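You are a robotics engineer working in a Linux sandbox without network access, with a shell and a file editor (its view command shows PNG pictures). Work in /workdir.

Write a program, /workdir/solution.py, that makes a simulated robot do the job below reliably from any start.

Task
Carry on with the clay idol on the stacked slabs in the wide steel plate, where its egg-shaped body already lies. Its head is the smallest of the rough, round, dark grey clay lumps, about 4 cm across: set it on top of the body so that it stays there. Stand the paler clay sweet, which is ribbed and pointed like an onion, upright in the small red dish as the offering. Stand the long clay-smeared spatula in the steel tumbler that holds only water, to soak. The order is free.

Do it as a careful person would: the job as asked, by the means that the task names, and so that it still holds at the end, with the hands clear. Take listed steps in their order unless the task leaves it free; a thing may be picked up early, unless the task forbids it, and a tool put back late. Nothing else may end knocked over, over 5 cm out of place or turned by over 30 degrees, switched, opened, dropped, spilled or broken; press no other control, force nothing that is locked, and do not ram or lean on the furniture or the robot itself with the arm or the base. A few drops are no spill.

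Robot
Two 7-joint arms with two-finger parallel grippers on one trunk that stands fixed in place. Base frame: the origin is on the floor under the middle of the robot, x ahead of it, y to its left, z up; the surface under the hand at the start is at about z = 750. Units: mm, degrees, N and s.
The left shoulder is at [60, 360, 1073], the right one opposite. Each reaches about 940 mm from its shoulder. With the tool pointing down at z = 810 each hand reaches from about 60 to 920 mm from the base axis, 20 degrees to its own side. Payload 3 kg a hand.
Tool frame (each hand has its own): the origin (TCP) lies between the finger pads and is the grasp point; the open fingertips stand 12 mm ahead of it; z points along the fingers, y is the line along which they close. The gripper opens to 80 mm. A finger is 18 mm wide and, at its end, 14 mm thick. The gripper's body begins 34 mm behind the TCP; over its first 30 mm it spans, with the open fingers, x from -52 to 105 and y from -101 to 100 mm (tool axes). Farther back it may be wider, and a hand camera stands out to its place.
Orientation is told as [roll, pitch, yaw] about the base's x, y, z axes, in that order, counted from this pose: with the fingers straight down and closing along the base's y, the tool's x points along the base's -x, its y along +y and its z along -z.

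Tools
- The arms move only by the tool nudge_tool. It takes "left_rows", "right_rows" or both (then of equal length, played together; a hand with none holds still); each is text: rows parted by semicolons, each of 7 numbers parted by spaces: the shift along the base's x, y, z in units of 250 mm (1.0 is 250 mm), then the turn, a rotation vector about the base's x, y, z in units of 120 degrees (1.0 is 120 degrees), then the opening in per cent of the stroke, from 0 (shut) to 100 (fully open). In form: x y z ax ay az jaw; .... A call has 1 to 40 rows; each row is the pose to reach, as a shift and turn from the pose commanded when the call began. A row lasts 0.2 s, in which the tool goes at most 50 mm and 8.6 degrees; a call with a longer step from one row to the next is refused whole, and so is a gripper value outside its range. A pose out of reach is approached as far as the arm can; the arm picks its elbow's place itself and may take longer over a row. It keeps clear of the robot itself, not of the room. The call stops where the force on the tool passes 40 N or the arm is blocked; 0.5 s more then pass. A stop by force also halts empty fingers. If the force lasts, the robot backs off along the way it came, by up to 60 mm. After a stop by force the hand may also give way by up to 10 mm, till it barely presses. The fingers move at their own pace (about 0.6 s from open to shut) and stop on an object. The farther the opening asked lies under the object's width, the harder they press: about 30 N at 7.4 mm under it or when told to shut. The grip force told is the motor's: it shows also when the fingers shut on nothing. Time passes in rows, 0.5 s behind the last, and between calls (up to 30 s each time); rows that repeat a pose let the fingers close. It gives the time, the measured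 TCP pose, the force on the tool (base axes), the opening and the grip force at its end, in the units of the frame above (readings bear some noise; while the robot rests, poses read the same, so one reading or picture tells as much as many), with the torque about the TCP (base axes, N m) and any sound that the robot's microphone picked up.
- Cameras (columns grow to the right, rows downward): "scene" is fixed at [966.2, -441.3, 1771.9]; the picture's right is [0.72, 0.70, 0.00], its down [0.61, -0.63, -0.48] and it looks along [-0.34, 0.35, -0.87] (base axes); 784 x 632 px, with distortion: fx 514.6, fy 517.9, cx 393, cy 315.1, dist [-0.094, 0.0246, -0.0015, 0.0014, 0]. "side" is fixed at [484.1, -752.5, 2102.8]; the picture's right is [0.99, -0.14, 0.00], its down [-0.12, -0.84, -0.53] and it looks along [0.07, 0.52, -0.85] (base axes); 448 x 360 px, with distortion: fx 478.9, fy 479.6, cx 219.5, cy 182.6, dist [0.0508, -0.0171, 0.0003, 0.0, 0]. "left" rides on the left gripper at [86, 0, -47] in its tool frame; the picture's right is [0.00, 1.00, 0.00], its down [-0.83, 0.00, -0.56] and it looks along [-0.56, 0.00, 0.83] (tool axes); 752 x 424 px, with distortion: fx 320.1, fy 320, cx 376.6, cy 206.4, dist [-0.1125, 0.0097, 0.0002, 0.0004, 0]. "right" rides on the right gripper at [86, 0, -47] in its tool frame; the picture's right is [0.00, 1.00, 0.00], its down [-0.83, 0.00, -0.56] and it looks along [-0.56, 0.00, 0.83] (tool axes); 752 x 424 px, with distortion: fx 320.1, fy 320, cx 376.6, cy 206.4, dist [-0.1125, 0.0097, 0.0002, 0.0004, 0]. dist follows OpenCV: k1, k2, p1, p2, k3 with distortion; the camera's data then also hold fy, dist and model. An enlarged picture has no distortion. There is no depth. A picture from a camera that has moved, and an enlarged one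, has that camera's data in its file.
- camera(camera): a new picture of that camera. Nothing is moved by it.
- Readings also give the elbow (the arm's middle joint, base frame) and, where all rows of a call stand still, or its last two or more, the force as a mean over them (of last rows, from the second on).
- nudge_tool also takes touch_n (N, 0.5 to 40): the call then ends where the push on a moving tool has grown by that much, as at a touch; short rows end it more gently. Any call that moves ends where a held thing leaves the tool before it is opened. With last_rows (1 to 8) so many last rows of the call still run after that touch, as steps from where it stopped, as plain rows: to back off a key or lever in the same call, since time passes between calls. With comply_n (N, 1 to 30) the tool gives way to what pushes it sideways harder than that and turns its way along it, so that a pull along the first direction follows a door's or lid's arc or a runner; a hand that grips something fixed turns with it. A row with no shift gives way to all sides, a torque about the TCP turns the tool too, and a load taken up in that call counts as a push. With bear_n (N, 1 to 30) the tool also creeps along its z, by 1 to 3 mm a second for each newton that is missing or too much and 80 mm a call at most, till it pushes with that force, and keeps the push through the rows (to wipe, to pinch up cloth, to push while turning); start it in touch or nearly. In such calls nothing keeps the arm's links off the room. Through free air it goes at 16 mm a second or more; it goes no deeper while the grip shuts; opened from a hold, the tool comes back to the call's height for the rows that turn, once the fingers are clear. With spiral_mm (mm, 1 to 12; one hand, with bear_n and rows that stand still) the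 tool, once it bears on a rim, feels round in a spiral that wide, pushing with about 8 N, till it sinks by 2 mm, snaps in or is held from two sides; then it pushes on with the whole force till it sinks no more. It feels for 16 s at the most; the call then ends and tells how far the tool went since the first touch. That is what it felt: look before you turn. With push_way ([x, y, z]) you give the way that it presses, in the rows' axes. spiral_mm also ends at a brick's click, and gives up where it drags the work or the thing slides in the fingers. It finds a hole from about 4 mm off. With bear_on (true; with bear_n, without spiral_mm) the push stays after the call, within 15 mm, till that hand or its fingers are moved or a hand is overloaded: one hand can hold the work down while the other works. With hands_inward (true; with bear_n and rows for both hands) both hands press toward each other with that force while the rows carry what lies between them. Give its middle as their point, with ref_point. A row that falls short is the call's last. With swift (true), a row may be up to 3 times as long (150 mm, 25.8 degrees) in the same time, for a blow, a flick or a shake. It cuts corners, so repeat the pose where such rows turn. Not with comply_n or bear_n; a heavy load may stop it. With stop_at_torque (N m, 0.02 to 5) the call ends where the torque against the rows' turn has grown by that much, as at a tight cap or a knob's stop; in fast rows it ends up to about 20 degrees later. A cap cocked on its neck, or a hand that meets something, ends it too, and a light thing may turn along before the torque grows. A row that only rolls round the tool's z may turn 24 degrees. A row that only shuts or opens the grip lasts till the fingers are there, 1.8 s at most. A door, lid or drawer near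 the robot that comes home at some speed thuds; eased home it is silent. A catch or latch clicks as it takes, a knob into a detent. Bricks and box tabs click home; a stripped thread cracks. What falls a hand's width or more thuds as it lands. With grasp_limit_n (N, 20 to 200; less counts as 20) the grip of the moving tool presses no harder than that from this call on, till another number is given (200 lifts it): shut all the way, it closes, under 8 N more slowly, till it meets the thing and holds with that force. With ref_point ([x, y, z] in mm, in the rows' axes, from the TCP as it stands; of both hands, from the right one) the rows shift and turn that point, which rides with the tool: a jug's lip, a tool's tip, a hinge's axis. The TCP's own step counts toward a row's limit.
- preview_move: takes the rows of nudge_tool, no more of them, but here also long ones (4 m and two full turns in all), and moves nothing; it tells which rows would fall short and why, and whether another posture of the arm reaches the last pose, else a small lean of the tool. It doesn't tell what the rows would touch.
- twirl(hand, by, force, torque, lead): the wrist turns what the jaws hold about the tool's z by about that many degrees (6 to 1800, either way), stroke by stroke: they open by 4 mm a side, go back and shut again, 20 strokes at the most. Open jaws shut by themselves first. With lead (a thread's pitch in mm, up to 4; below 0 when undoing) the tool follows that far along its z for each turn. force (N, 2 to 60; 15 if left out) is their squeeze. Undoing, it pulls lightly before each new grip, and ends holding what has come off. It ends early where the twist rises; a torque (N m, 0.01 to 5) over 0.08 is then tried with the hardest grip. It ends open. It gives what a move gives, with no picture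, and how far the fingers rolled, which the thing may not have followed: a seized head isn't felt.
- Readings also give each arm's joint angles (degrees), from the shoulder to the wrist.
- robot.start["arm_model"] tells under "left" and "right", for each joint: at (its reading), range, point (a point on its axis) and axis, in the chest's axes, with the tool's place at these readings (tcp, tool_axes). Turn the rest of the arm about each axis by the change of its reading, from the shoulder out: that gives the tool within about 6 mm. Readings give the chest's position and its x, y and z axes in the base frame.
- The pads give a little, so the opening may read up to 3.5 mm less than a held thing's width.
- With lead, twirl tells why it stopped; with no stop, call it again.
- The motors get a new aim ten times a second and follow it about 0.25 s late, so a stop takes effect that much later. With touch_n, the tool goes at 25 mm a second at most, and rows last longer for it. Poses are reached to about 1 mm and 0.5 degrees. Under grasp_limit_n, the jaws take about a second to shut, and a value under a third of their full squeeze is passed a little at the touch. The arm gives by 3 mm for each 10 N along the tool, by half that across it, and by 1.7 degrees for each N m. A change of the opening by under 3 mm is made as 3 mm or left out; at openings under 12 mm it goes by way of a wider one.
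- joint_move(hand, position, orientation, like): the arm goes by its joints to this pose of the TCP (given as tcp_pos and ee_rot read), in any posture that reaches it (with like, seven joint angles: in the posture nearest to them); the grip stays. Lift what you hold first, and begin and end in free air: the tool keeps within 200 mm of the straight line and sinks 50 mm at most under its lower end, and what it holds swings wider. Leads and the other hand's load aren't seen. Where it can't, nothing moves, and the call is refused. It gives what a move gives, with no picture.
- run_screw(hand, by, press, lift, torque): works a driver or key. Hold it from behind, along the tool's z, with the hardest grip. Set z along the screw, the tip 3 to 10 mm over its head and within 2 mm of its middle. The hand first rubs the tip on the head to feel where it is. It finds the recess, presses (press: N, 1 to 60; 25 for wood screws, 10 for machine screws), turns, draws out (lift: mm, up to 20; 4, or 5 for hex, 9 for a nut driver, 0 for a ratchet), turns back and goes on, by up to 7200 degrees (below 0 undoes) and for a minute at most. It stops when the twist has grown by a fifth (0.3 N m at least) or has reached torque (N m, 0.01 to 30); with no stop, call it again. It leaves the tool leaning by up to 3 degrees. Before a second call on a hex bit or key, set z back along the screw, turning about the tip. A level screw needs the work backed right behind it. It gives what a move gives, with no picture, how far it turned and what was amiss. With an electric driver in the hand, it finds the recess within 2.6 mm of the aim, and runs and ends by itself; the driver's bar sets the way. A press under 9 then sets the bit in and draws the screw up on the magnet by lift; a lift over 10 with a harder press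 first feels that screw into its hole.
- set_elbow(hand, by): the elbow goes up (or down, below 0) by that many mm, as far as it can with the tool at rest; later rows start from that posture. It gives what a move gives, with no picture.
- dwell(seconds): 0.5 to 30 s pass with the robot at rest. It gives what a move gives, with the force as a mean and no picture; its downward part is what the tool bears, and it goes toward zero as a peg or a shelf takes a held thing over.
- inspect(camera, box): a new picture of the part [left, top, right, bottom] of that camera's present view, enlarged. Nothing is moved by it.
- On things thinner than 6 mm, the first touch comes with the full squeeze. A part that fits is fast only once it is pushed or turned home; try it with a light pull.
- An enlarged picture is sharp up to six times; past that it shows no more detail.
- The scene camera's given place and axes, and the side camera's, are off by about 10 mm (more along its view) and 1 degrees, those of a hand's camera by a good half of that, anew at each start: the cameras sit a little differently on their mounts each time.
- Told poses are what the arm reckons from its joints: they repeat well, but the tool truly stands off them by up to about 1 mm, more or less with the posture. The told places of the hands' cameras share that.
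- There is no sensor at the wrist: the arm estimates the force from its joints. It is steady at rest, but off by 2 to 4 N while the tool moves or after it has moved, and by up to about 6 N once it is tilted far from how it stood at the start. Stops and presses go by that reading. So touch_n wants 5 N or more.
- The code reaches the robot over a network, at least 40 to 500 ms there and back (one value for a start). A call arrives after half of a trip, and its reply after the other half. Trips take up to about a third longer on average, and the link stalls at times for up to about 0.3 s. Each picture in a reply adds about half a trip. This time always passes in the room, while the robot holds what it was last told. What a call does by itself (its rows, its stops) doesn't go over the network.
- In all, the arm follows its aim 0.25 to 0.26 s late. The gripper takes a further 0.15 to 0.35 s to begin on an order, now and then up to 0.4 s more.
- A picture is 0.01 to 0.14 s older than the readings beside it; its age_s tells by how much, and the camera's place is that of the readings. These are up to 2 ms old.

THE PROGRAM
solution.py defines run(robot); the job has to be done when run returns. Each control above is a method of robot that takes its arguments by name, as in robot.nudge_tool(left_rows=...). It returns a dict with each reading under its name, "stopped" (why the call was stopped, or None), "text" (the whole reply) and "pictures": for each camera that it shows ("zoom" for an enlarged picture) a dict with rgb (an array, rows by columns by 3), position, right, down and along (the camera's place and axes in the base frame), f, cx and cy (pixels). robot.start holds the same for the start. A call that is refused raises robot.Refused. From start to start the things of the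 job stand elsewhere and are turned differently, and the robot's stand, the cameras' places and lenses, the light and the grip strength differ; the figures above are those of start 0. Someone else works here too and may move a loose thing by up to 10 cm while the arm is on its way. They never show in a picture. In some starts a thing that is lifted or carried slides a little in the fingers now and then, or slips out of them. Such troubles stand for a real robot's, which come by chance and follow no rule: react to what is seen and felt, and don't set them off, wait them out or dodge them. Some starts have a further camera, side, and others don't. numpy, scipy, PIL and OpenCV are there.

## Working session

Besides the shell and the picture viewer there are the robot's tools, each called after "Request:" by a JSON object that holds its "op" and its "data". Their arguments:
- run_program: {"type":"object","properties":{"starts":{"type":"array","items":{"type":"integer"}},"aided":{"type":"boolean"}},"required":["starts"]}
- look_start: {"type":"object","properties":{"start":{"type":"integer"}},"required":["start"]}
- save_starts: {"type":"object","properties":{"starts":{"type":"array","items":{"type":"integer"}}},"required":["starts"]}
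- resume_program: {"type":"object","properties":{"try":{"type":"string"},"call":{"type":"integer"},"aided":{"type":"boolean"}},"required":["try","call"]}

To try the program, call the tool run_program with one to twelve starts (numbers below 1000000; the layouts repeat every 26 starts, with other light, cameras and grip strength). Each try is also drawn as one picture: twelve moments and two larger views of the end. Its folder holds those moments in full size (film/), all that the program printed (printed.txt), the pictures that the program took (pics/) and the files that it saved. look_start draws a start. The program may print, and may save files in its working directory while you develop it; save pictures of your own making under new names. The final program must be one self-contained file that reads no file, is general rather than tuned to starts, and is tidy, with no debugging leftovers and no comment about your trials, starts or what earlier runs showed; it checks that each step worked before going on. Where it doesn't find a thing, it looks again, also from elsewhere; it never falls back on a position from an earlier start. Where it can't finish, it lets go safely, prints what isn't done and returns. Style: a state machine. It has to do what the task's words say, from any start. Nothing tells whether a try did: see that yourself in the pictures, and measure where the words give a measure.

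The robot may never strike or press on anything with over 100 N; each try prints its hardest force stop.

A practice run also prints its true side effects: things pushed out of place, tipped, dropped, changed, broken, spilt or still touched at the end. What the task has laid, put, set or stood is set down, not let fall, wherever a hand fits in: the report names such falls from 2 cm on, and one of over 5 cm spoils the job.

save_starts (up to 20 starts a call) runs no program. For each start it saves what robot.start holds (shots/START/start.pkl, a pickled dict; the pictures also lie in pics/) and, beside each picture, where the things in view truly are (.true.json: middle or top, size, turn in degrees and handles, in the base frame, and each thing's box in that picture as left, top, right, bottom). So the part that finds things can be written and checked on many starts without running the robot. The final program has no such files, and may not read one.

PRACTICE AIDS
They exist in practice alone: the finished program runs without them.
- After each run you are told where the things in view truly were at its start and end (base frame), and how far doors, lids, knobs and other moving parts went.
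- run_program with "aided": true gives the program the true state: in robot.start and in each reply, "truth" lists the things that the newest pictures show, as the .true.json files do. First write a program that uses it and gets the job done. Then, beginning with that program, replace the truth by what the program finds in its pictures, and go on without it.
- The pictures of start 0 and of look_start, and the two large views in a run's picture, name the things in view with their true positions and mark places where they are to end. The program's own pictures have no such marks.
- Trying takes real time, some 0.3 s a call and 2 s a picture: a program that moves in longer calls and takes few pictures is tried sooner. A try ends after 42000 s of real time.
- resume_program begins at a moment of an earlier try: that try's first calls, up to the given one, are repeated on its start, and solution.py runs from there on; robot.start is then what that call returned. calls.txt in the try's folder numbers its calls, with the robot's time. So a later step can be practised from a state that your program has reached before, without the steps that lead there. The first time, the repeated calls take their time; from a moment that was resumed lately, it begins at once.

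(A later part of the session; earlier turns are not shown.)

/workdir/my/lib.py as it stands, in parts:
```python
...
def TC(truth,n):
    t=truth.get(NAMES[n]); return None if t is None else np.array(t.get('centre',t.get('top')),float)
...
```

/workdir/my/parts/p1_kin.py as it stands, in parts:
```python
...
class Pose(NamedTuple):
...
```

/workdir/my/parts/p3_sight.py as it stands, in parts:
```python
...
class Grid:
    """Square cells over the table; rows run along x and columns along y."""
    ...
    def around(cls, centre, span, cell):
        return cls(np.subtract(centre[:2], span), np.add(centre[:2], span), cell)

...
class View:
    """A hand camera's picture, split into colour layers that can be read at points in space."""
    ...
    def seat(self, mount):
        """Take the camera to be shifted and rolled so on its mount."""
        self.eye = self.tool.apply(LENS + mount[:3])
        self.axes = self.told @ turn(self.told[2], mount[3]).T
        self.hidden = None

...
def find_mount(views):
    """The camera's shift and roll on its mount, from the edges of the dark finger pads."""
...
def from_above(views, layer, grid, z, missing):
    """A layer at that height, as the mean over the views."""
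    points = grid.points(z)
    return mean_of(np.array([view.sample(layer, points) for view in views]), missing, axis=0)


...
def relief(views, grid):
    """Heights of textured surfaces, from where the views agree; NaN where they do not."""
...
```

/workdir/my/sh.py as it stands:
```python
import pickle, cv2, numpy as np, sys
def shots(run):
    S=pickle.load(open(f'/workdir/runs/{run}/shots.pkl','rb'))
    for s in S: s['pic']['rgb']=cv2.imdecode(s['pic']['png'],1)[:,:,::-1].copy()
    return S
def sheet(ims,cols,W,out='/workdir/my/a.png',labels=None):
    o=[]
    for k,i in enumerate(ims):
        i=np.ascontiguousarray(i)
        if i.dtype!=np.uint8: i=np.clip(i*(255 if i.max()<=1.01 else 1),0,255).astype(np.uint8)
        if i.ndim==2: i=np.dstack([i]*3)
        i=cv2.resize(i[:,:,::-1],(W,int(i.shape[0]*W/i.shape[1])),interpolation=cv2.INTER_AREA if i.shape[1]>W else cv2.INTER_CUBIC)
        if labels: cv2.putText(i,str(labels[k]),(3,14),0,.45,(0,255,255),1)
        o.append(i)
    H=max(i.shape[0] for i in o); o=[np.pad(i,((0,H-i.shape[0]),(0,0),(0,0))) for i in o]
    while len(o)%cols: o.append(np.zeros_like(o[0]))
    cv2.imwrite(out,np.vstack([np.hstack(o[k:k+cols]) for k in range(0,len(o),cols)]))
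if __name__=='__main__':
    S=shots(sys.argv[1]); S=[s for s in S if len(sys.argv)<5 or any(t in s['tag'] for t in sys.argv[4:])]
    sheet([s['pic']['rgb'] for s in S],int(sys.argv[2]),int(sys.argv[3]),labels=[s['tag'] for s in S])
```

View /workdir/my/a.png

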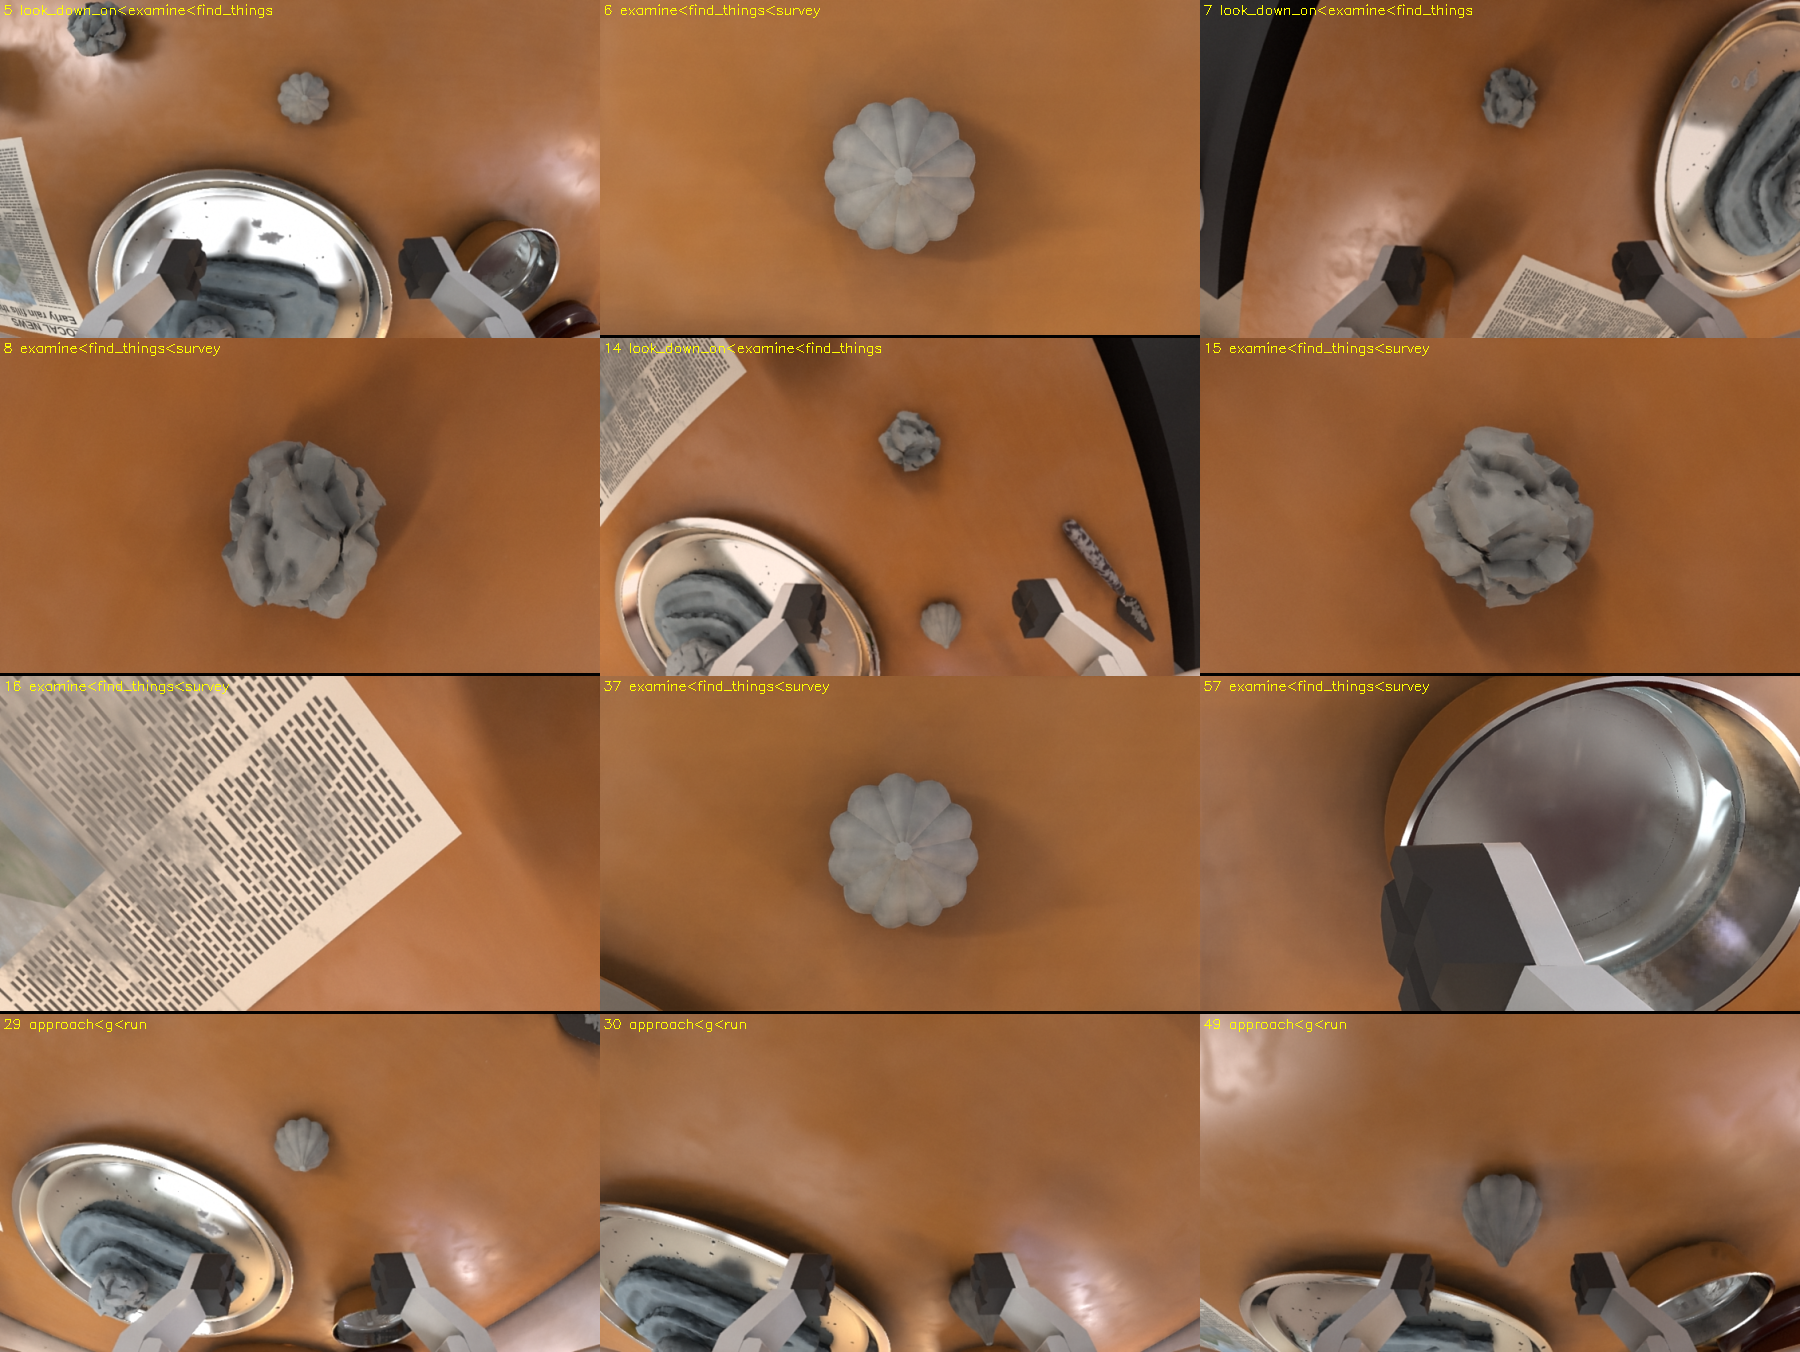

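```bash
cd /workdir; grep -v "^[0-9.]* \(joint\|nudge\)\|pic \|scan" runs/010_start4/log.txt | cut -c1-170 | tail -n +48 | head -90
```

```text
    ribs (0.73, array([  7., -16.,  -4.]))
    ribs (0.63, array([-34.,  30.,   2.]))
    ribs (0.64, array([-26.,  23.,   2.]))
    ribs (0.82, array([ -9., -38.,  21.]))
STATE choose ('head', 'left', False) cpu 40
STATE approach ('head', 'left', False) cpu 41
   NOTE head [495. 184. 750.] err (array([ 99.8, 253.6]), 0, None)
   NOTE head [493. 185. 750.] err (array([ 98.1, 254.7]), 0, None)
STATE grasp ('head', 'left', False) cpu 42
      T dry clay modak [499. 183. 773.] -> [499. 183. 785.] 6.0 0
      T dry clay modak [499. 183. 785.] -> [498. 183. 814.] 6.0 0
      T dry clay modak [498. 183. 814.] -> [498. 183. 883.] 6.0 0
STATE deliver ('head', 'left', False) cpu 42
      T dry clay modak [498. 183. 883.] -> [686.   5. 912.] 6.0 0
      T dry clay modak [686.   5. 912.] -> [686.   5. 867.] 6.0 0
    find_again (0.76, array([0.7, 0.6, 0. ]), 'err', array([1. , 0.9]))
      T dry clay modak [686.   5. 867.] -> [687.   6. 845.] 6.0 0
      T dry clay modak [687.   6. 845.] -> [688.   6. 838.] 6.0 0
   NOTE head [681.   7. 812.] err (array([286. ,  76.9]), 0, None)
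STATE verify ('head', 'left', False) cpu 43
    find_summit (array([-25.6,   7. , 809.5]), np.float64(966.0), 67)
setback in verify: the head is not on the idol's body
STATE recover ('head', 'left', False) cpu 45
STATE survey ('head', 'left', False) cpu 45
   NOTE dish [ 363. -561.  750.] err (array([-2.7,  1.2]), 0, None)
   NOTE tumbler [ 405. -264.  750.] err (array([-1.9, -0.2]), 0, 0)
   NOTE spatula [303.  68. 750.] err [ 0.1 -1.6 -0.7]
    ribs (0.62, array([ 31., -21.,  -2.]))
   NOTE head [396. -70. 750.] err (array([0.5, 0. ]), 0, None)
STATE choose ('head', 'left', False) cpu 59
STATE approach ('head', 'right', False) cpu 60
   NOTE head [394. -72. 750.] err (array([-1.2, -2. ]), 0, None)
   NOTE head [393. -73. 750.] err (array([-2.1, -3.2]), 0, None)
STATE grasp ('head', 'right', False) cpu 60
      T small stock lump [395. -70. 767.] -> [395. -70. 779.] None None
      T small stock lump [395. -70. 779.] -> [395. -70. 809.] None None
      T small stock lump [395. -70. 809.] -> [395. -70. 877.] None None
STATE deliver ('head', 'right', False) cpu 60
      T small stock lump [395. -70. 877.] -> [683.   6. 907.] None None
      T small stock lump [683.   6. 907.] -> [682.   7. 864.] None None
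      T dry clay modak [686.   7. 839.] -> [699.   3. 838.] 8.0 23
    find_again (0.51, array([ 3.2, -1. ,  0. ]), 'err', array([ 2.5, -0.8]))
      T small stock lump [682.   6. 863.] -> [686.   6. 842.] None None
      T dry clay modak [699.   3. 838.] -> [772.  43. 772.] -105.0 134
      T small stock lump [686.   6. 842.] -> [687.   6. 835.] None None
      T small stock lump [687.   6. 835.] -> [787. -29. 773.] None None
      T dry clay modak [773.  43. 771.] -> [788.  68. 767.] -102.0 113
      T small stock lump [787. -29. 773.] -> [786. -25. 772.] None None
   NOTE head [683.   5. 812.] err (array([-102.5,   30.2]), 0, None)
STATE verify ('head', 'right', False) cpu 61
    find_summit (array([5.00e-01, 0.00e+00, 8.11e+02]), np.float64(2321.0), 164)
setback in verify: the head is not on the idol's body
STATE recover ('head', 'right', False) cpu 64
STATE survey ('head', 'right', False) cpu 64
   NOTE dish [ 363. -561.  750.] err (array([-2.7,  1.3]), 0, None)
   NOTE tumbler [ 405. -264.  750.] err (array([-2.2, -0.5]), 0, 0)
   NOTE spatula [303.  68. 750.] err [ 0.2 -1.9 -0.6]
STATE choose ('head', 'right', False) cpu 70
STATE approach ('spatula', 'left', False) cpu 71
   NOTE spatula [302.  70. 750.] err [-1.6  0.2 -0.2]
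   NOTE spatula [302.  71. 750.] err [-0.9  0.7 -0.2]
STATE grasp ('spatula', 'left', False) cpu 71
      T clay spatula [279. 169. 765.] -> [279. 169. 776.] 104.0 12
      T clay spatula [279. 169. 776.] -> [283. 152. 801.] 104.0 12
      T clay spatula [283. 152. 801.] -> [282. 153. 874.] 104.0 12
STATE deliver ('spatula', 'left', False) cpu 71
      T clay spatula [282. 153. 874.] -> [317. -20. 941.] 97.0 15
      T clay spatula [317. -20. 941.] -> [ 316. -299. 1007.] 90.0 60
      T clay spatula [ 316. -299. 1007.] -> [ 405. -299.  977.] 90.0 60
   NOTE tumbler [ 407. -267.  750.] err (array([ 0.2, -3.5]), 0, 0)
      T clay spatula [ 405. -299.  977.] -> [ 408. -301.  977.] 90.0 60
      T clay spatula [ 408. -301.  977.] -> [ 408. -302.  922.] 90.0 60
      T clay spatula [ 408. -302.  922.] -> [ 407. -292.  891.] 90.0 60
      T clay spatula [ 407. -292.  891.] -> [ 408. -283.  860.] 90.0 60
      T clay spatula [ 408. -283.  860.] -> [ 408. -290.  846.] 92.0 50
STATE verify ('spatula', 'left', False) cpu 73
STATE choose ('spatula', 'left', False) cpu 74
STATE survey ('spatula', 'left', False) cpu 74
   NOTE dish [ 364. -561.  750.] err (array([-2.3,  1.2]), 0, None)
STATE choose ('spatula', 'left', False) cpu 77
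STATE survey ('spatula', 'left', False) cpu 77
   NOTE dish [ 363. -561.  750.] err (array([-3.1,  0.6]), 0, None)
    ribs (0.79, array([ 0., 33., -9.]))
    ribs (0.75, array([-22.,   6.,  -4.]))
STATE choose ('spatula', 'left', False) cpu 82
STATE review ('spatula', 'left', False) cpu 82
STATE finish ('spatula', 'left', False) cpu 82
not done: the sweet does not stand in the red dish
not done: the head is not on the idol's body
```

```bash
cd /workdir; awk '/setback/{c++} c<2' runs/010_start1/log.txt | cut -c1-190
```

```text
STATE survey  cpu 1
1.7 joint right [428.3, -199.5, 1101.1] [0.0, 25.0, 0.0] F [-1.0, 1.9, -0.9] w 80.1 0.1   [  8 -12  11 125  10  91  16]
   pic 0 right right survey
3.8 joint left [490.0, 133.5, 1115.8] [-0.2, 16.4, 0.7] F [1.6, 1.5, -0.4] w 80.1 0.1   [ 14  -3  10 114   8  84  24]
5.2 joint left [427.7, 200.3, 1101.1] [0.0, 24.7, 0.3] F [0.8, 1.0, -0.3] w 80.1 0.1   [ 12 -12   7 125   9  90  17]
   pic 1 left left survey
    find_bounds (np.float64(256.25), np.float64(596.25))
7.5 joint right [427.5, -470.5, 1100.5] [0.4, 24.8, 0.1] F [-0.6, 0.5, -2.4] w 80.1 0.0   [-18 -14   4 127  -5  91 -14]
   pic 2 right right survey
10.0 joint left [465.3, 359.2, 1106.4] [-0.1, 20.1, 0.0] F [0.0, 0.0, 0.7] w 80.1 0.0   [  3 -13  -3 126   0  88   1]
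   pic 3 left left survey
12.2 joint left [518.9, 38.4, 1121.5] [0.1, 8.1, 0.0] F [0.5, -1.3, 1.1] w 80.1 0.0   [  6   5  28 104   2  78  34]
   pic 4 left left survey
    find_mount [-2.5 -1.5 -3.  -0.2]
    find_mount [-0.8  0.   4.2 -0.4]
    find_bounds (np.float64(258.75), np.float64(596.25))
    find_vase [23. 41.]
    find_plate (1.81, array([-5., -2.]))
    scan (['dish'], [(0.8, 484, -473), (0.19, 906, 550), (0.15, 748, 463)])
   NOTE dish [ 484. -473.  750.] err (array([-3.4,  1.3]), 0, None)
    scan (['tumbler'], [(0.61, 408, -138), (0.58, 869, -596), (0.49, 934, -547)])
   NOTE tumbler [ 408. -138.  750.] err (array([0.5, 0.7]), 0, 0)
    scan (['spatula'], [(0.78, 357, 309), (0.78, 357, 309), (0.52, 340, 108), (0.52, 340, 108), (0.29, 849, -823), (0.22, 859, -1012)])
   NOTE spatula [357. 309. 750.] err [-0.6 -1.   0.4]
    scan (['sweet'], [(0.65, 349, -47), (0.49, 442, -19), (0.47, 844, 310), (0.37, 577, -809), (0.33, 1030, 306), (0.32, 863, 46), (0.29, 349, 158), (0.26, 893, -737)])
31.2 joint right [377.5, -148.4, 949.6] [-1.2, 22.9, 123.2] F [1.4, -0.7, -0.8] w 80.1 0.0   [  4 -20  39 157 -16  42 -71]
32.7 joint right [292.3, -13.9, 891.6] [0.1, 20.1, 150.0] F [-0.1, 0.0, 0.0] w 80.1 0.1   [  7  -2  53 151 -33  35 -62]
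   pic 5 right right look_down_on
    scan (['sweet'], [(0.88, 350, -46), (0.78, 443, -15), (0.31, 248, -53)])
   pic 6 right zoom examine
    ribs (0.77, array([3., 1., 0.]))
   NOTE sweet [349. -45. 750.] err (array([-1.2,  0.1]), 0, 0)
   pic 7 right zoom examine
    ribs (0.59, array([-14.,  16.,  -4.]))
   NOTE head [442. -18. 750.] err (array([-3.2,  2.3]), 0, None)
STATE choose  cpu 19
STATE approach ('sweet', 'right', False) cpu 20
38.1 joint left [467.3, 323.5, 1238.5] [-0.3, -5.1, 0.0] F [0.5, 0.1, 0.6] w 80.1 0.1   [  4 -30   0 125   0  80   5]
39.4 nudge right [293.0, -14.4, 891.4] [0.0, 19.9, 149.8] F [-1.0, 0.5, -0.1] w 56.0 0.1   
41.7 joint right [310.2, -24.3, 902.0] [-10.4, 8.4, 88.7] F [-0.8, -0.1, -0.9] w 56.0 0.1   [ 15  -4  41 151 -19  35 -18]
43.7 joint right [326.9, -31.1, 914.8] [-5.5, -1.5, 30.0] F [0.3, 0.7, 0.1] w 56.0 0.1   [ 24  -6  29 151  -5  35  27]
45.9 joint right [349.1, -45.4, 880.2] [0.0, 0.0, -30.3] F [0.3, 1.5, 0.0] w 56.0 0.0   [ 20   1  28 151  -1  28  78]
   pic 8 right right approach
    scan (['tumbler'], [(0.43, 417, -94)])
   NOTE sweet [348. -45. 750.] err (array([-2.2,  0.1]), 0, 0)
49.9 nudge right [347.3, -45.2, 811.8] [-0.1, 0.0, -30.1] F [-1.6, 1.1, 0.3] w 56.0 0.1 {'touch_n': 8.0}  
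   pic 9 right right approach
    scan (['tumbler'], [])
    scan (['dish'], [])
52.9 nudge right [347.9, -44.6, 770.8] [-0.1, 0.0, -30.2] F [-0.5, 1.0, 0.7] w 56.0 0.0 {'touch_n': 8.0}  
STATE grasp ('sweet', 'right', False) cpu 21
55.0 nudge right [347.9, -44.7, 771.0] [0.0, 0.0, -30.2] F [-0.6, 0.8, 0.6] w 35.6 22.6 {'grasp_limit_n': 25}  
      T dry clay modak [350. -45. 773.] -> [350. -46. 785.] -12.0 0
56.4 nudge right [347.8, -45.1, 783.2] [-0.1, 0.0, -30.2] F [-1.7, 1.2, -1.3] w 35.3 22.8   
      T dry clay modak [350. -46. 785.] -> [350. -46. 815.] -12.0 0
57.8 nudge right [347.9, -45.0, 813.6] [0.0, 0.0, -30.1] F [0.3, -1.1, -2.0] w 35.3 22.9   
      T dry clay modak [350. -46. 815.] -> [349. -46. 882.] -12.0 0
59.5 nudge right [347.1, -45.2, 880.6] [-0.1, 0.0, -30.2] F [0.1, 0.0, -1.1] w 35.3 22.8   
STATE deliver ('sweet', 'right', False) cpu 21
      T dry clay modak [349. -46. 882.] -> [403. -32. 913.] -22.0 0
61.6 joint right [401.4, -30.6, 911.4] [0.1, 0.0, -40.3] F [-1.3, 1.6, -1.5] w 35.3 22.9   [ 19   3  25 142  -2  35  86]
      T dry clay modak [403. -32. 913.] -> [ 484. -476.  890.] -71.0 0
63.6 joint right [483.7, -473.8, 888.2] [-0.1, 0.0, -89.9] F [-0.5, 1.2, -2.2] w 35.3 22.9   [-10   1  -5 149   0  30  75]
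   pic 10 right right set_down
   NOTE dish [ 487. -472.  750.] err (array([-0.2,  2. ]), 0, None)
      T dry clay modak [ 484. -475.  890.] -> [ 487. -474.  835.] -71.0 0
67.0 nudge right [486.6, -471.9, 833.6] [-0.1, 0.0, -89.9] F [-1.9, 1.1, -0.2] w 35.3 23.0 {'touch_n': 8.0}  
   pic 11 right right set_down
   NOTE dish [ 486. -470.  750.] err (array([-0.5,  4. ]), 0, None)
      T dry clay modak [ 487. -474.  835.] -> [ 487. -473.  800.] -71.0 0
69.8 nudge right [486.5, -470.4, 798.9] [0.0, 0.0, -89.9] F [-1.7, 0.6, 0.4] w 35.3 22.8 {'touch_n': 8.0}  
      T dry clay modak [ 487. -473.  800.] -> [ 487. -472.  789.] -71.0 0
71.9 nudge right [486.7, -469.8, 787.2] [0.0, 0.0, -89.9] F [0.7, 0.6, -1.2] w 35.3 22.7 {'touch_n': 5}  
      T dry clay modak [ 487. -472.  789.] -> [ 487. -472.  778.] -71.0 0
73.4 nudge right [486.7, -469.8, 787.2] [0.0, 0.0, -89.9] F [0.6, 0.4, -0.9] w 41.4 0.0   
74.8 nudge right [486.7, -469.8, 787.3] [0.0, 0.0, -89.9] F [0.8, 0.5, -0.7] w 56.3 0.0   
   NOTE sweet [ 486. -470.  756.] err (array([-0.5,  2. ]), 0, 0)
76.5 nudge right [486.1, -469.7, 827.2] [-0.1, 0.0, -89.9] F [-0.2, 0.7, -0.4] w 56.3 0.2   
STATE verify ('sweet', 'right', False) cpu 22
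78.0 nudge right [486.0, -469.8, 873.6] [-0.1, 0.0, -89.9] F [-1.0, 0.8, -1.2] w 56.3 0.1   
82.8 joint right [482.9, -508.3, 909.4] [-2.5, 8.7, -90.8] F [-2.6, 2.4, -0.1] w 56.3 0.1   [-13   1  -8 143  11  42  61]
84.1 joint right [486.7, -535.0, 891.7] [0.0, 19.8, -89.9] F [-1.0, 1.5, -0.9] w 56.3 0.0   [-18   8  -9 138  26  47  43]
   pic 12 right right look_down_on
    scan (['sweet'], [(0.78, 486, -470), (0.38, 560, -444), (0.15, 620, -563)])
   pic 13 right zoom examine
    ribs (0.73, array([-1., -2.,  0.]))
   NOTE sweet [ 487. -472.  756.] err (array([-0.2,  0.3]), 0, 0)
   pic 14 right zoom examine
    ribs (0.75, array([  5., -34.,  -3.]))
STATE choose ('sweet', 'right', False) cpu 24
90.3 joint left [650.1, 211.3, 1161.0] [-2.1, 5.5, 25.5] F [-0.8, -1.5, 0.0] w 80.1 0.1   [ 0 11 14 91  2 81 39]
92.4 joint left [771.2, 147.5, 998.3] [0.0, 27.9, 60.0] F [-1.1, 0.6, 0.6] w 80.1 0.1   [-5 51 27 57  6 83 73]
   pic 15 left left stereo
94.6 nudge left [714.9, 147.6, 997.8] [0.0, 27.9, 60.0] F [0.7, 0.7, -0.6] w 80.1 0.1   
   pic 16 left left stereo
96.7 nudge left [715.1, 91.6, 998.4] [0.0, 27.9, 60.0] F [0.1, 1.5, -0.2] w 80.1 0.1   
   pic 17 left left stereo
98.8 nudge left [770.6, 91.6, 998.7] [0.0, 27.9, 60.0] F [-0.7, 0.9, -1.0] w 80.1 0.0   
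   pic 18 left left stereo
    find_summit (array([-14.,  16., 819.]), np.float64(48496.5), 89)
103.8 joint left [770.8, 146.7, 938.3] [0.0, 27.9, 60.0] F [-0.6, -0.2, 0.3] w 80.1 0.1   [-6 54 29 62  4 76 72]
   pic 19 left left stereo
   pic 20 left zoom stereo
106.2 nudge left [714.9, 146.4, 938.0] [0.0, 27.8, 60.0] F [-0.2, 1.0, -0.3] w 80.1 0.1   
   pic 21 left left stereo
   pic 22 left zoom stereo
109.0 nudge left [714.4, 90.3, 937.5] [0.0, 27.9, 60.0] F [1.0, 1.4, -0.7] w 80.1 0.1   
   pic 23 left left stereo
   pic 24 left zoom stereo
112.3 nudge left [771.1, 90.1, 938.4] [0.0, 27.9, 60.0] F [-0.2, 1.3, -0.9] w 80.1 0.0   
   pic 25 left left stereo
   pic 26 left zoom stereo
    find_summit (array([ 1.00e-01, -8.00e-01,  8.14e+02]), np.float64(2322.0), 164)
STATE approach ('head', 'right', False) cpu 30
116.8 joint left [662.0, 187.0, 1141.1] [-2.7, 4.9, 24.7] F [-1.6, 0.3, -1.0] w 80.1 0.1   [ 2 14 14 90  2 78 40]
118.9 joint left [466.6, 324.6, 1237.8] [-0.4, -5.3, 0.0] F [-0.3, -0.8, -0.6] w 80.1 0.0   [  4 -30   1 125   0  80   4]
119.9 nudge right [486.7, -534.5, 891.3] [-0.1, 19.7, -90.0] F [-1.6, 0.3, -0.7] w 56.3 0.0   
122.8 joint right [538.5, -284.7, 913.3] [2.6, 9.0, -30.2] F [-0.5, 1.2, 0.2] w 56.3 0.1   [ 11   6  -4 136  11  44  29]
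124.6 joint right [441.4, -17.8, 879.8] [-0.2, 0.0, 30.3] F [-0.5, 1.6, -0.5] w 56.3 0.1   [ 43  12  -1 135   0  33  12]
   pic 27 right right approach
    scan (['tumbler'], [(0.32, 495, -14)])
    scan (['dish'], [])
129.7 nudge right [441.9, -17.3, 809.1] [0.0, 0.0, 30.0] F [-0.6, 1.0, 0.5] w 56.3 0.2 {'touch_n': 8.0}  
   pic 28 right right approach
    scan (['tumbler'], [])
    scan (['dish'], [])
132.8 nudge right [441.5, -18.0, 768.8] [0.0, 0.0, 30.0] F [-1.9, -0.2, -0.9] w 56.3 0.1 {'touch_n': 8.0}  
STATE grasp ('head', 'right', False) cpu 31
134.1 nudge right [441.6, -18.1, 768.9] [0.0, 0.0, 30.0] F [-1.9, -0.5, -1.3] w 45.4 0.1 {'grasp_limit_n': 20}  
135.6 nudge right [441.6, -18.1, 768.9] [0.0, 0.0, 30.0] F [-1.9, -0.4, -1.2] w 41.2 3.9 {'grasp_limit_n': 20}  
136.7 nudge right [441.6, -18.2, 768.9] [0.0, 0.0, 30.0] F [-1.9, -0.6, -1.2] w 40.3 5.9 {'grasp_limit_n': 20}  
137.8 nudge right [441.6, -18.2, 768.9] [0.0, 0.0, 30.0] F [-1.6, -0.4, -0.7] w 40.3 6.4   
      T small stock lump [444. -19. 766.] -> [444. -18. 778.] None None
139.2 nudge right [441.6, -18.0, 780.4] [0.0, 0.0, 30.0] F [-1.0, 1.1, -0.7] w 40.3 6.5   
      T small stock lump [444. -18. 778.] -> [444. -19. 808.] None None
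140.5 nudge right [441.4, -18.4, 810.4] [0.0, 0.0, 30.0] F [-1.2, 0.8, -1.8] w 40.3 6.0   
      T small stock lump [444. -19. 808.] -> [444. -18. 876.] None None
142.2 nudge right [441.7, -17.8, 878.7] [0.0, 0.0, 30.0] F [0.2, 1.6, -0.6] w 40.3 5.8   
STATE deliver ('head', 'right', False) cpu 31
      T small stock lump [444. -18. 876.] -> [615.  48. 899.] None None
144.8 joint right [613.1, 49.5, 901.6] [0.0, 0.0, 6.8] F [0.3, -0.1, -0.4] w 40.3 5.7   [38 35 -2 94  1 51 29]
      T small stock lump [615.  48. 899.] -> [732.  53. 907.] None None
146.9 joint right [730.2, 54.9, 909.2] [0.1, -0.1, -14.9] F [-2.1, 1.3, -1.8] w 40.3 5.7   [34 58 -4 53  3 70 46]
      T small stock lump [732.  53. 907.] -> [732.  53. 862.] None None
149.6 nudge right [730.3, 54.8, 864.6] [0.1, -0.1, -14.8] F [-1.4, 0.6, -0.8] w 40.3 6.5 {'touch_n': 8.0}  
   pic 29 right right set_down
   pic 30 right zoom set_down
    find_again (0.75, array([-0.5,  2.2,  0. ]), 'err', array([-0.4,  1.4]))
      T small stock lump [732.  53. 862.] -> [731.  55. 841.] None None
152.5 nudge right [729.5, 57.2, 842.9] [0.1, -0.1, -14.8] F [-2.0, 0.9, -0.2] w 40.3 6.0 {'touch_n': 8.0}  
      T small stock lump [731.  55. 841.] -> [732.  55. 832.] None None
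154.9 nudge right [730.5, 57.3, 833.1] [0.1, -0.1, -14.8] F [-0.9, 1.7, 0.0] w 39.8 5.5 {'touch_n': 5} STOP stopped in row 9 (right hand): the force on the tool changed by as much as was ask
156.9 nudge right [730.2, 57.2, 832.5] [0.2, -0.2, -14.8] F [-0.8, 0.3, 2.4] w 39.8 4.8   
158.0 nudge right [730.3, 57.2, 832.6] [0.1, -0.1, -14.8] F [-0.9, 0.5, 1.1] w 39.8 4.9   
159.4 nudge right [730.2, 57.2, 831.9] [0.1, -0.1, -14.8] F [-0.3, 1.3, -1.1] w 45.9 0.1   
160.7 nudge right [730.2, 57.2, 832.0] [0.1, -0.1, -14.8] F [-0.3, 1.3, -1.0] w 56.0 0.0   
   NOTE head [730.  57. 814.] err (array([-2.4,  2.4]), 0, None)
162.7 nudge right [729.7, 57.2, 892.0] [0.1, -0.2, -14.8] F [-1.3, 0.9, -0.7] w 56.0 0.1   
STATE verify ('head', 'right', False) cpu 32
169.2 joint right [675.9, -156.1, 1146.3] [2.1, -1.6, -7.8] F [-1.0, 0.8, -1.0] w 56.0 0.1   [22 15 -5 89  3 74 25]
171.4 joint right [467.7, -324.0, 1238.0] [0.6, -5.0, -0.4] F [-1.2, 1.4, 0.3] w 56.0 0.0   [  5 -30   0 125   0  80   5]
173.8 joint left [643.5, 223.6, 1132.6] [-11.4, 6.8, 40.1] F [0.0, -0.2, -0.2] w 80.1 0.1   [  3   4   7 106  13  66  46]
175.8 joint left [758.4, 136.1, 938.5] [0.0, 28.0, 90.1] F [-0.7, 1.7, 0.2] w 80.1 0.1   [ 4 39 11 86 26 52 87]
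   pic 31 left left stereo
   pic 32 left zoom stereo
178.3 nudge left [702.2, 136.9, 938.1] [-0.2, 28.0, 90.0] F [-0.6, 1.4, 0.2] w 80.1 0.0   
   pic 33 left left stereo
   pic 34 left zoom stereo
180.9 nudge left [702.1, 81.2, 938.2] [-0.2, 28.0, 90.0] F [0.4, 1.1, 1.0] w 80.1 0.1   
   pic 35 left left stereo
   pic 36 left zoom stereo
183.4 nudge left [757.4, 81.5, 937.8] [-0.1, 28.0, 90.0] F [-0.2, 0.8, 1.0] w 80.1 0.0   
   pic 37 left left stereo
   pic 38 left zoom stereo
    find_summit (array([  3.3,  -2.7, 847. ]), np.float64(747.0), 46)
STATE choose ('head', 'right', False) cpu 34
STATE approach ('spatula', 'left', False) cpu 35
187.6 nudge left [757.9, 81.1, 938.1] [-0.1, 28.0, 90.0] F [-0.9, 0.0, -0.7] w 35.6 0.3   
190.2 joint left [554.4, 127.2, 922.3] [2.8, 5.1, -0.8] F [-0.6, 0.5, -0.2] w 35.6 0.0   [ 14  14  11 123  -4  49  27]
192.6 joint left [351.5, 248.5, 892.3] [-0.2, 28.1, -94.7] F [-0.9, 1.7, -0.1] w 35.6 0.1   [ 23 -13   8 163 -32  48 -38]
   pic 39 left left approach
    scan (['tumbler'], [])
    scan (['dish'], [])
   NOTE spatula [358. 311. 750.] err [0.8 1.4 0.3]
197.4 nudge left [353.2, 251.2, 807.6] [-0.2, 28.1, -94.5] F [-0.6, 0.8, 1.8] w 35.6 0.1 {'touch_n': 8.0}  
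   pic 40 left left approach
    scan (['tumbler'], [])
    scan (['dish'], [])
setback in approach: the spatula is not where it was
STATE recover ('spatula', 'left', False) cpu 36
199.2 nudge left [351.5, 236.9, 834.0] [-0.2, 28.1, -94.5] F [-0.9, 0.7, 0.0] w 35.6 0.1   
200.5 nudge left [352.0, 237.2, 874.2] [-0.2, 28.0, -94.6] F [-1.3, -1.0, -0.5] w 35.6 0.1   
202.6 nudge right [464.8, -323.9, 1267.8] [0.5, -5.0, 0.2] F [-1.6, 0.3, -1.8] w 56.0 0.1   
STATE survey ('spatula', 'left', False) cpu 36
207.0 joint right [427.9, -200.0, 1101.3] [0.0, 24.9, -0.2] F [0.1, 1.4, 1.5] w 56.0 0.1   [ 18 -12   1 125   8  91  18]
   pic 41 right right survey
209.7 joint left [428.0, 199.6, 1101.8] [0.2, 24.8, 0.2] F [-1.1, -0.2, -0.1] w 35.6 0.1   [ 18 -12   1 125   8  91  18]
   pic 42 left left survey
212.0 joint right [428.1, -470.2, 1101.1] [0.3, 25.0, -0.1] F [-1.6, 0.9, 1.7] w 56.0 0.1   [ -8 -14  -5 127  -6  92 -12]
   pic 43 right right survey
214.5 joint left [464.8, 359.7, 1106.4] [0.0, 19.9, 0.0] F [-1.6, 0.4, -0.3] w 35.6 0.0   [  9 -14  -9 126  -2  88   2]
   pic 44 left left survey
217.4 joint left [519.1, 40.5, 1121.2] [0.1, 8.1, -0.1] F [-0.5, 0.0, 0.9] w 35.6 0.1   [ 24   4  10 104   4  78  33]
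   pic 45 left left survey
    scan (['tumbler'], [(0.66, 407, -140), (0.58, 869, -594), (0.48, 932, -545)])
   NOTE tumbler [ 407. -140.  750.] err (array([-0.6, -0.8]), 0, 0)
    scan (['spatula'], [(0.77, 357, 308), (0.77, 357, 308), (0.52, 340, 110), (0.52, 340, 109), (0.45, 1185, 482), (0.37, 956, 498)])
   NOTE spatula [357. 308. 750.] err [-0.6 -1.6  0.4]
    scan (['sweet'], [(0.78, 486, -476), (0.35, 577, -809), (0.32, 862, 48), (0.29, 845, 309), (0.29, 350, 159), (0.23, 895, -739), (0.2, 1032, 480), (0.2, 596, -806)])
STATE choose ('spatula', 'left', False) cpu 39
STATE approach ('spatula', 'left', False) cpu 40
223.1 nudge left [518.3, 40.1, 1121.2] [0.1, 8.1, -0.1] F [-0.3, 1.4, 0.3] w 35.6 0.0   
225.8 joint left [351.7, 248.7, 892.1] [0.2, 27.9, -94.5] F [-0.8, -1.1, -0.4] w 35.6 0.1   [ 23 -13   8 163 -32  48 -38]
   pic 46 left left approach
    scan (['tumbler'], [])
    scan (['dish'], [])
   NOTE spatula [358. 311. 750.] err [0.1 1.  0.1]
230.6 nudge left [352.7, 251.0, 807.2] [0.1, 27.9, -94.5] F [-2.0, 0.8, -0.2] w 35.6 0.2 {'touch_n': 8.0}  
   pic 47 left left approach
    scan (['tumbler'], [])
    scan (['dish'], [])
```

```bash
cd /workdir; python - <<'E'
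import sys; sys.path.insert(0,'my')
from sh import *
S=shots('010_start1')
idx=[39,40,8,9,10,11,13,29,30,32,20,17]
sheet([S[i]['pic']['rgb'] for i in idx],3,600,labels=[f"{i} {S[i]['tag']}" for i in idx])
E
```

```text
(no output)
```

View /workdir/my/a.png

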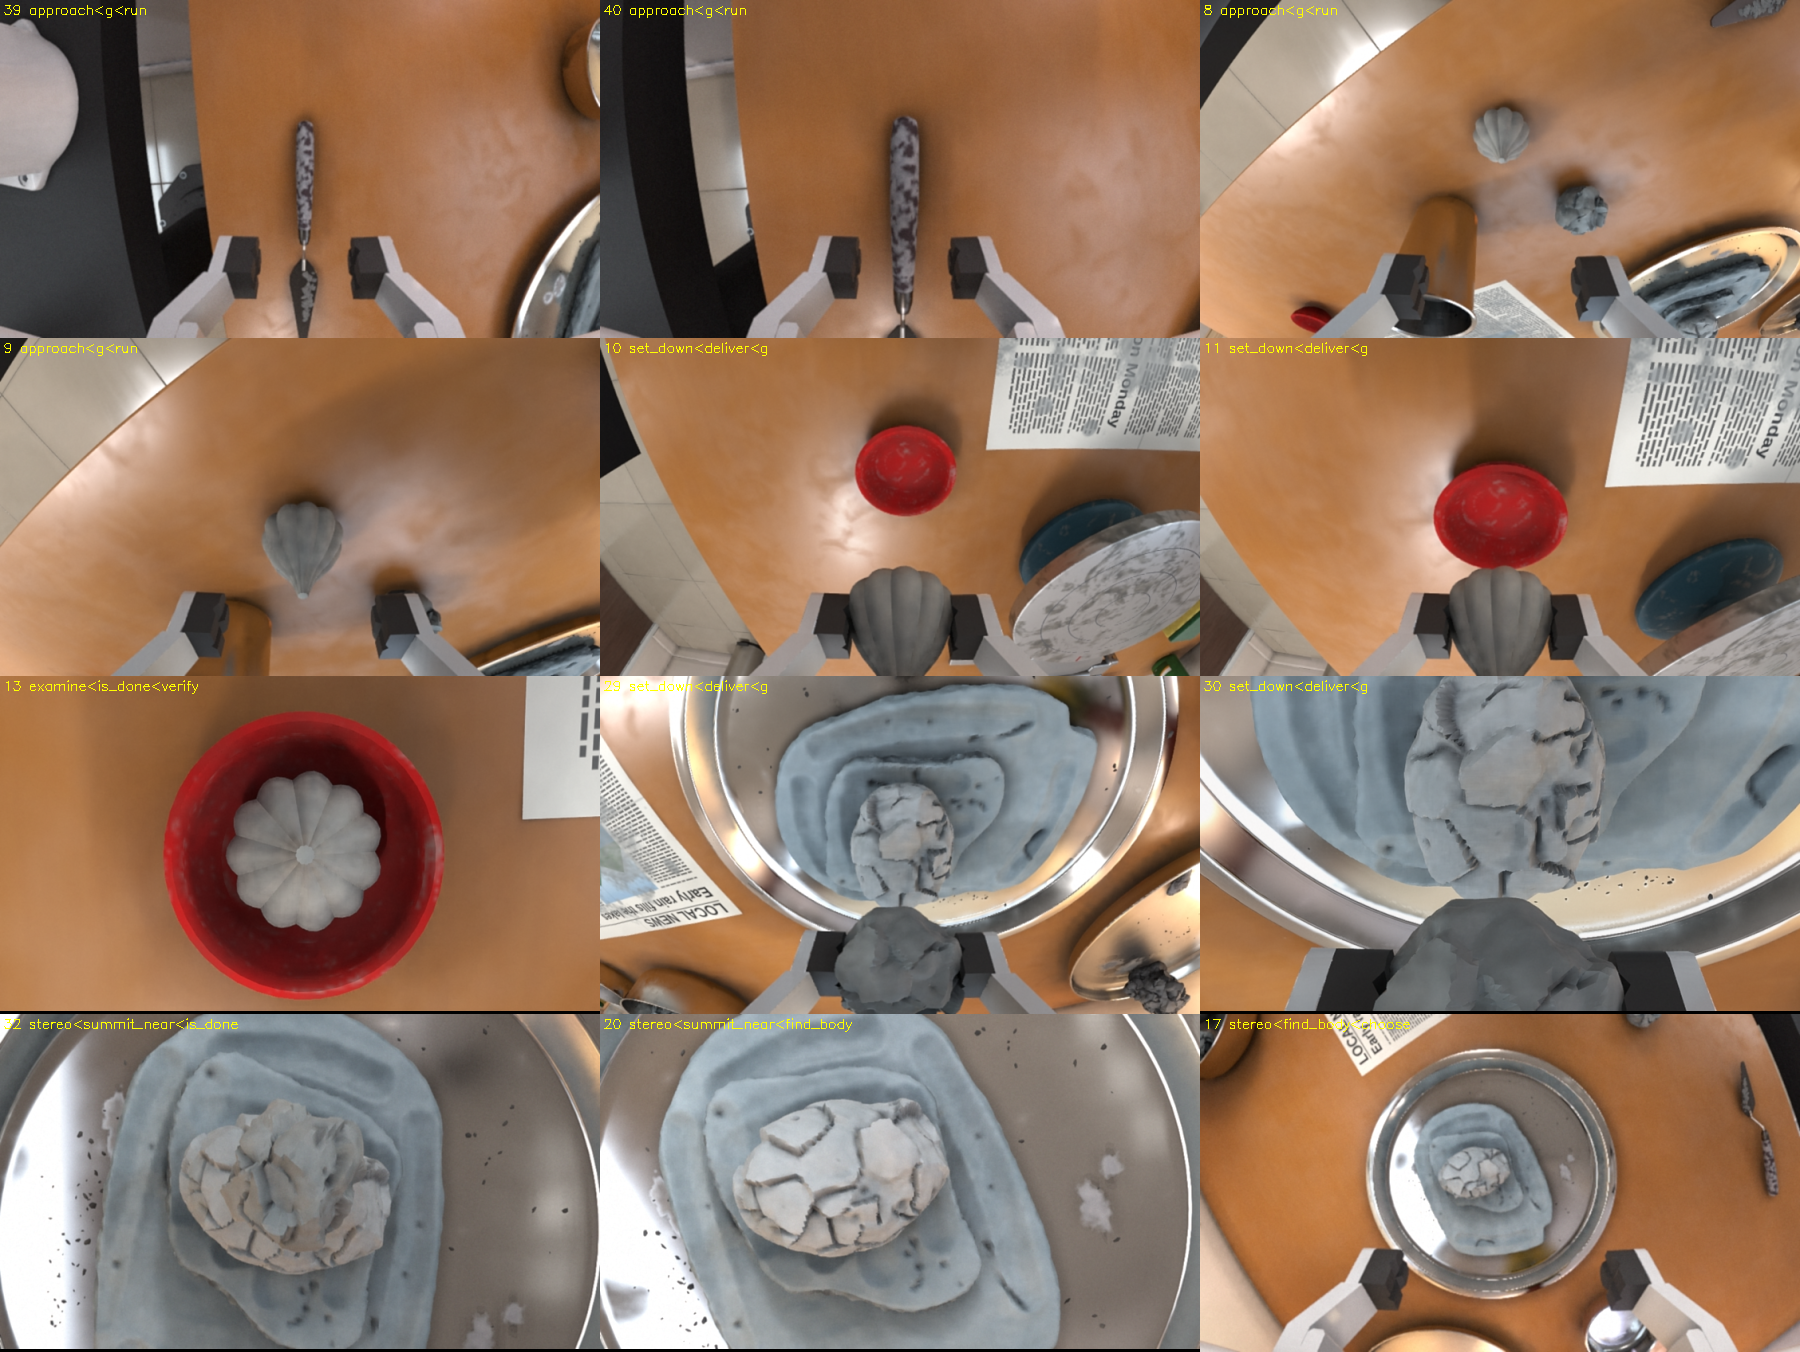

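```bash
cd /workdir; grep -n -B12 -A8 "setback in grasp" runs/010_start4/log.txt | cut -c1-220; echo; grep -n -A14 "STATE grasp" runs/010_start4/log.txt | sed -n 17,32p | cut -c1-200
```

```text
159-   NOTE head [493. 185. 750.] err (array([ 97.9, 254.7]), 0, None)
160-149.1 nudge left [493.1, 184.4, 768.5] [0.1, -0.1, -14.9] F [-1.6, -0.8, -0.7] w 56.0 0.0 {'touch_n': 8.0}  
161-STATE grasp ('head', 'left', False) cpu 30
162-150.4 nudge left [493.0, 184.5, 768.5] [0.1, -0.1, -14.9] F [-1.5, -0.7, -0.7] w 45.0 0.0 {'grasp_limit_n': 20}  
163-151.8 nudge left [493.1, 184.5, 768.5] [0.1, -0.1, -14.9] F [-1.5, -0.7, -0.8] w 42.0 0.1 {'grasp_limit_n': 20}  
164-153.2 nudge left [493.0, 184.5, 768.5] [0.1, -0.1, -14.9] F [-1.5, -0.8, -0.8] w 39.0 0.0 {'grasp_limit_n': 20}  
165-154.6 nudge left [493.0, 184.4, 768.5] [0.1, -0.1, -14.9] F [-1.5, -0.7, -0.7] w 37.0 17.5 {'grasp_limit_n': 20}  
166-155.7 nudge left [493.0, 184.4, 768.5] [0.1, -0.1, -14.9] F [-1.5, -0.8, -0.7] w 37.0 17.1   
167-      T dry clay modak [497. 183. 773.] -> [497. 184. 784.] -4.0 0
168-157.0 nudge left [492.6, 184.6, 780.6] [0.1, -0.1, -14.8] F [0.0, 0.7, -1.2] w 37.0 17.5   
169-      T dry clay modak [497. 184. 784.] -> [497. 184. 772.] 0.0 0
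170-158.7 nudge left [492.6, 184.9, 810.6] [0.1, -0.2, -14.9] F [-0.4, 0.0, 0.0] w 35.5 0.0  STOP stopped in row 3 (left hand): the held thing left the tool; the commanded pose is now the measured one 
171:setback in grasp: stopped in row 3 (left hand): the held thing left the tool; the commanded pose is now the measured one
172-STATE recover ('head', 'left', False) cpu 30
173-160.0 nudge left [492.7, 184.9, 810.6] [0.1, -0.2, -14.9] F [-0.4, -0.2, 0.0] w 56.5 0.1   
174-161.3 nudge left [492.4, 184.7, 841.1] [0.1, -0.3, -14.9] F [0.4, -0.7, -0.4] w 56.5 0.1   
175-162.6 nudge left [492.2, 184.6, 874.5] [0.1, -0.3, -14.8] F [-0.8, -1.0, -1.2] w 56.5 0.1   
176-163.8 nudge right [464.5, -324.5, 1267.8] [0.4, -5.1, -0.1] F [0.7, 0.3, -1.7] w 80.0 0.0   
177-STATE survey ('head', 'left', False) cpu 30
178-168.7 joint right [428.3, -201.2, 1102.0] [0.1, 24.8, 0.1] F [0.5, 0.0, 0.7] w 80.0 0.0   [ 18 -12   1 125   8  90  17]
179-   pic 50 right right survey

242:STATE grasp ('head', 'left', False) cpu 42
243-228.2 nudge left [493.4, 184.2, 769.3] [0.1, -0.1, -14.9] F [-0.5, -1.1, -0.6] w 45.4 0.0 {'grasp_limit_n': 20}  
244-229.6 nudge left [493.3, 184.2, 769.3] [0.1, -0.1, -14.9] F [-0.5, -1.1, -0.6] w 42.2 0.0 {'grasp_limit_n': 20}  
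245-231.0 nudge left [493.3, 184.2, 769.3] [0.1, -0.1, -14.9] F [-0.5, -1.1, -0.7] w 39.4 0.0 {'grasp_limit_n': 20}  
246-232.4 nudge left [493.3, 184.3, 769.1] [0.1, -0.1, -14.9] F [-0.5, -1.1, -0.9] w 34.8 39.0 {'grasp_limit_n': 20} STOP stopped in row 1 (left hand): the held thing left the tool; the commanded pose
247-233.5 nudge left [493.3, 184.2, 769.0] [0.1, -0.1, -14.9] F [-0.5, -1.2, -1.0] w 34.8 38.9   
248-      T dry clay modak [499. 183. 773.] -> [499. 183. 785.] 6.0 0
249-234.8 nudge left [493.0, 184.6, 780.9] [0.1, -0.1, -14.9] F [0.4, 0.1, -1.7] w 34.8 38.7   
250-      T dry clay modak [499. 183. 785.] -> [498. 183. 814.] 6.0 0
251-235.9 nudge left [492.9, 183.9, 810.9] [0.1, -0.1, -14.9] F [0.1, -0.2, -2.1] w 34.8 38.7   
252-      T dry clay modak [498. 183. 814.] -> [498. 183. 883.] 6.0 0
253-237.6 nudge left [492.8, 184.4, 879.9] [0.1, -0.1, -14.8] F [0.7, -1.9, -1.0] w 34.8 38.8   
254-STATE deliver ('head', 'left', False) cpu 42
255-      T dry clay modak [498. 183. 883.] -> [686.   5. 912.] 6.0 0
256-241.4 joint left [680.8, 6.8, 908.3] [0.0, -0.1, -14.9] F [-1.2, -1.5, -0.6] w 34.8 39.1   [27 39  3 86 -2 55 16]
--
```

```bash
cd /workdir; cat >> my/lib.py <<'E'
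def views(run):
    V=[]
    for s in shots(run):
        v=View(s['pic'],Pose(*s['pose']),s['width'],s['blockers'],s['table'])
        v.tag,v.zoom,v.side,v.truth,v.t=s['tag'],s['zoom'],s['side'],s['truth'],s['t']; v.mount=s.get('mount'); V.append(v)
    for side in('left','right'):
        m=find_mount([v for v in V[:5] if v.side==side and not v.zoom])
        for v in V:
            if v.side==side: v.seat(m); v.m=m
    return V
E
python - <<'E'
import sys; sys.path.insert(0,'my')
from lib import *
ims=[]
for run,i0 in (('010_start1',15),('010_start4',17)):
    V=views(run); c=TC(V[i0].truth,'plate')
    g=Grid.around(c,160,1.5)
    h=relief(V[i0:i0+4],g)
    ims.append(cv2.applyColorMap(np.clip(np.nan_to_num(h-750)*2.2,0,255).astype(np.uint8),cv2.COLORMAP_TURBO)[:,:,::-1])
    ims.append(np.clip(from_above(V[i0:i0+1],'light',g,790,0)/2,0,1))
    g=Grid.around(TC(V[i0].truth,'body'),55,1.0)
    h=relief(V[i0+5:i0+12:2],g)
    ims.append(cv2.applyColorMap(np.clip(np.nan_to_num(h-750)*2.2,0,255).astype(np.uint8),cv2.COLORMAP_TURBO)[:,:,::-1])
sheet(ims,3,480)
E
```

```text
(no output)
```

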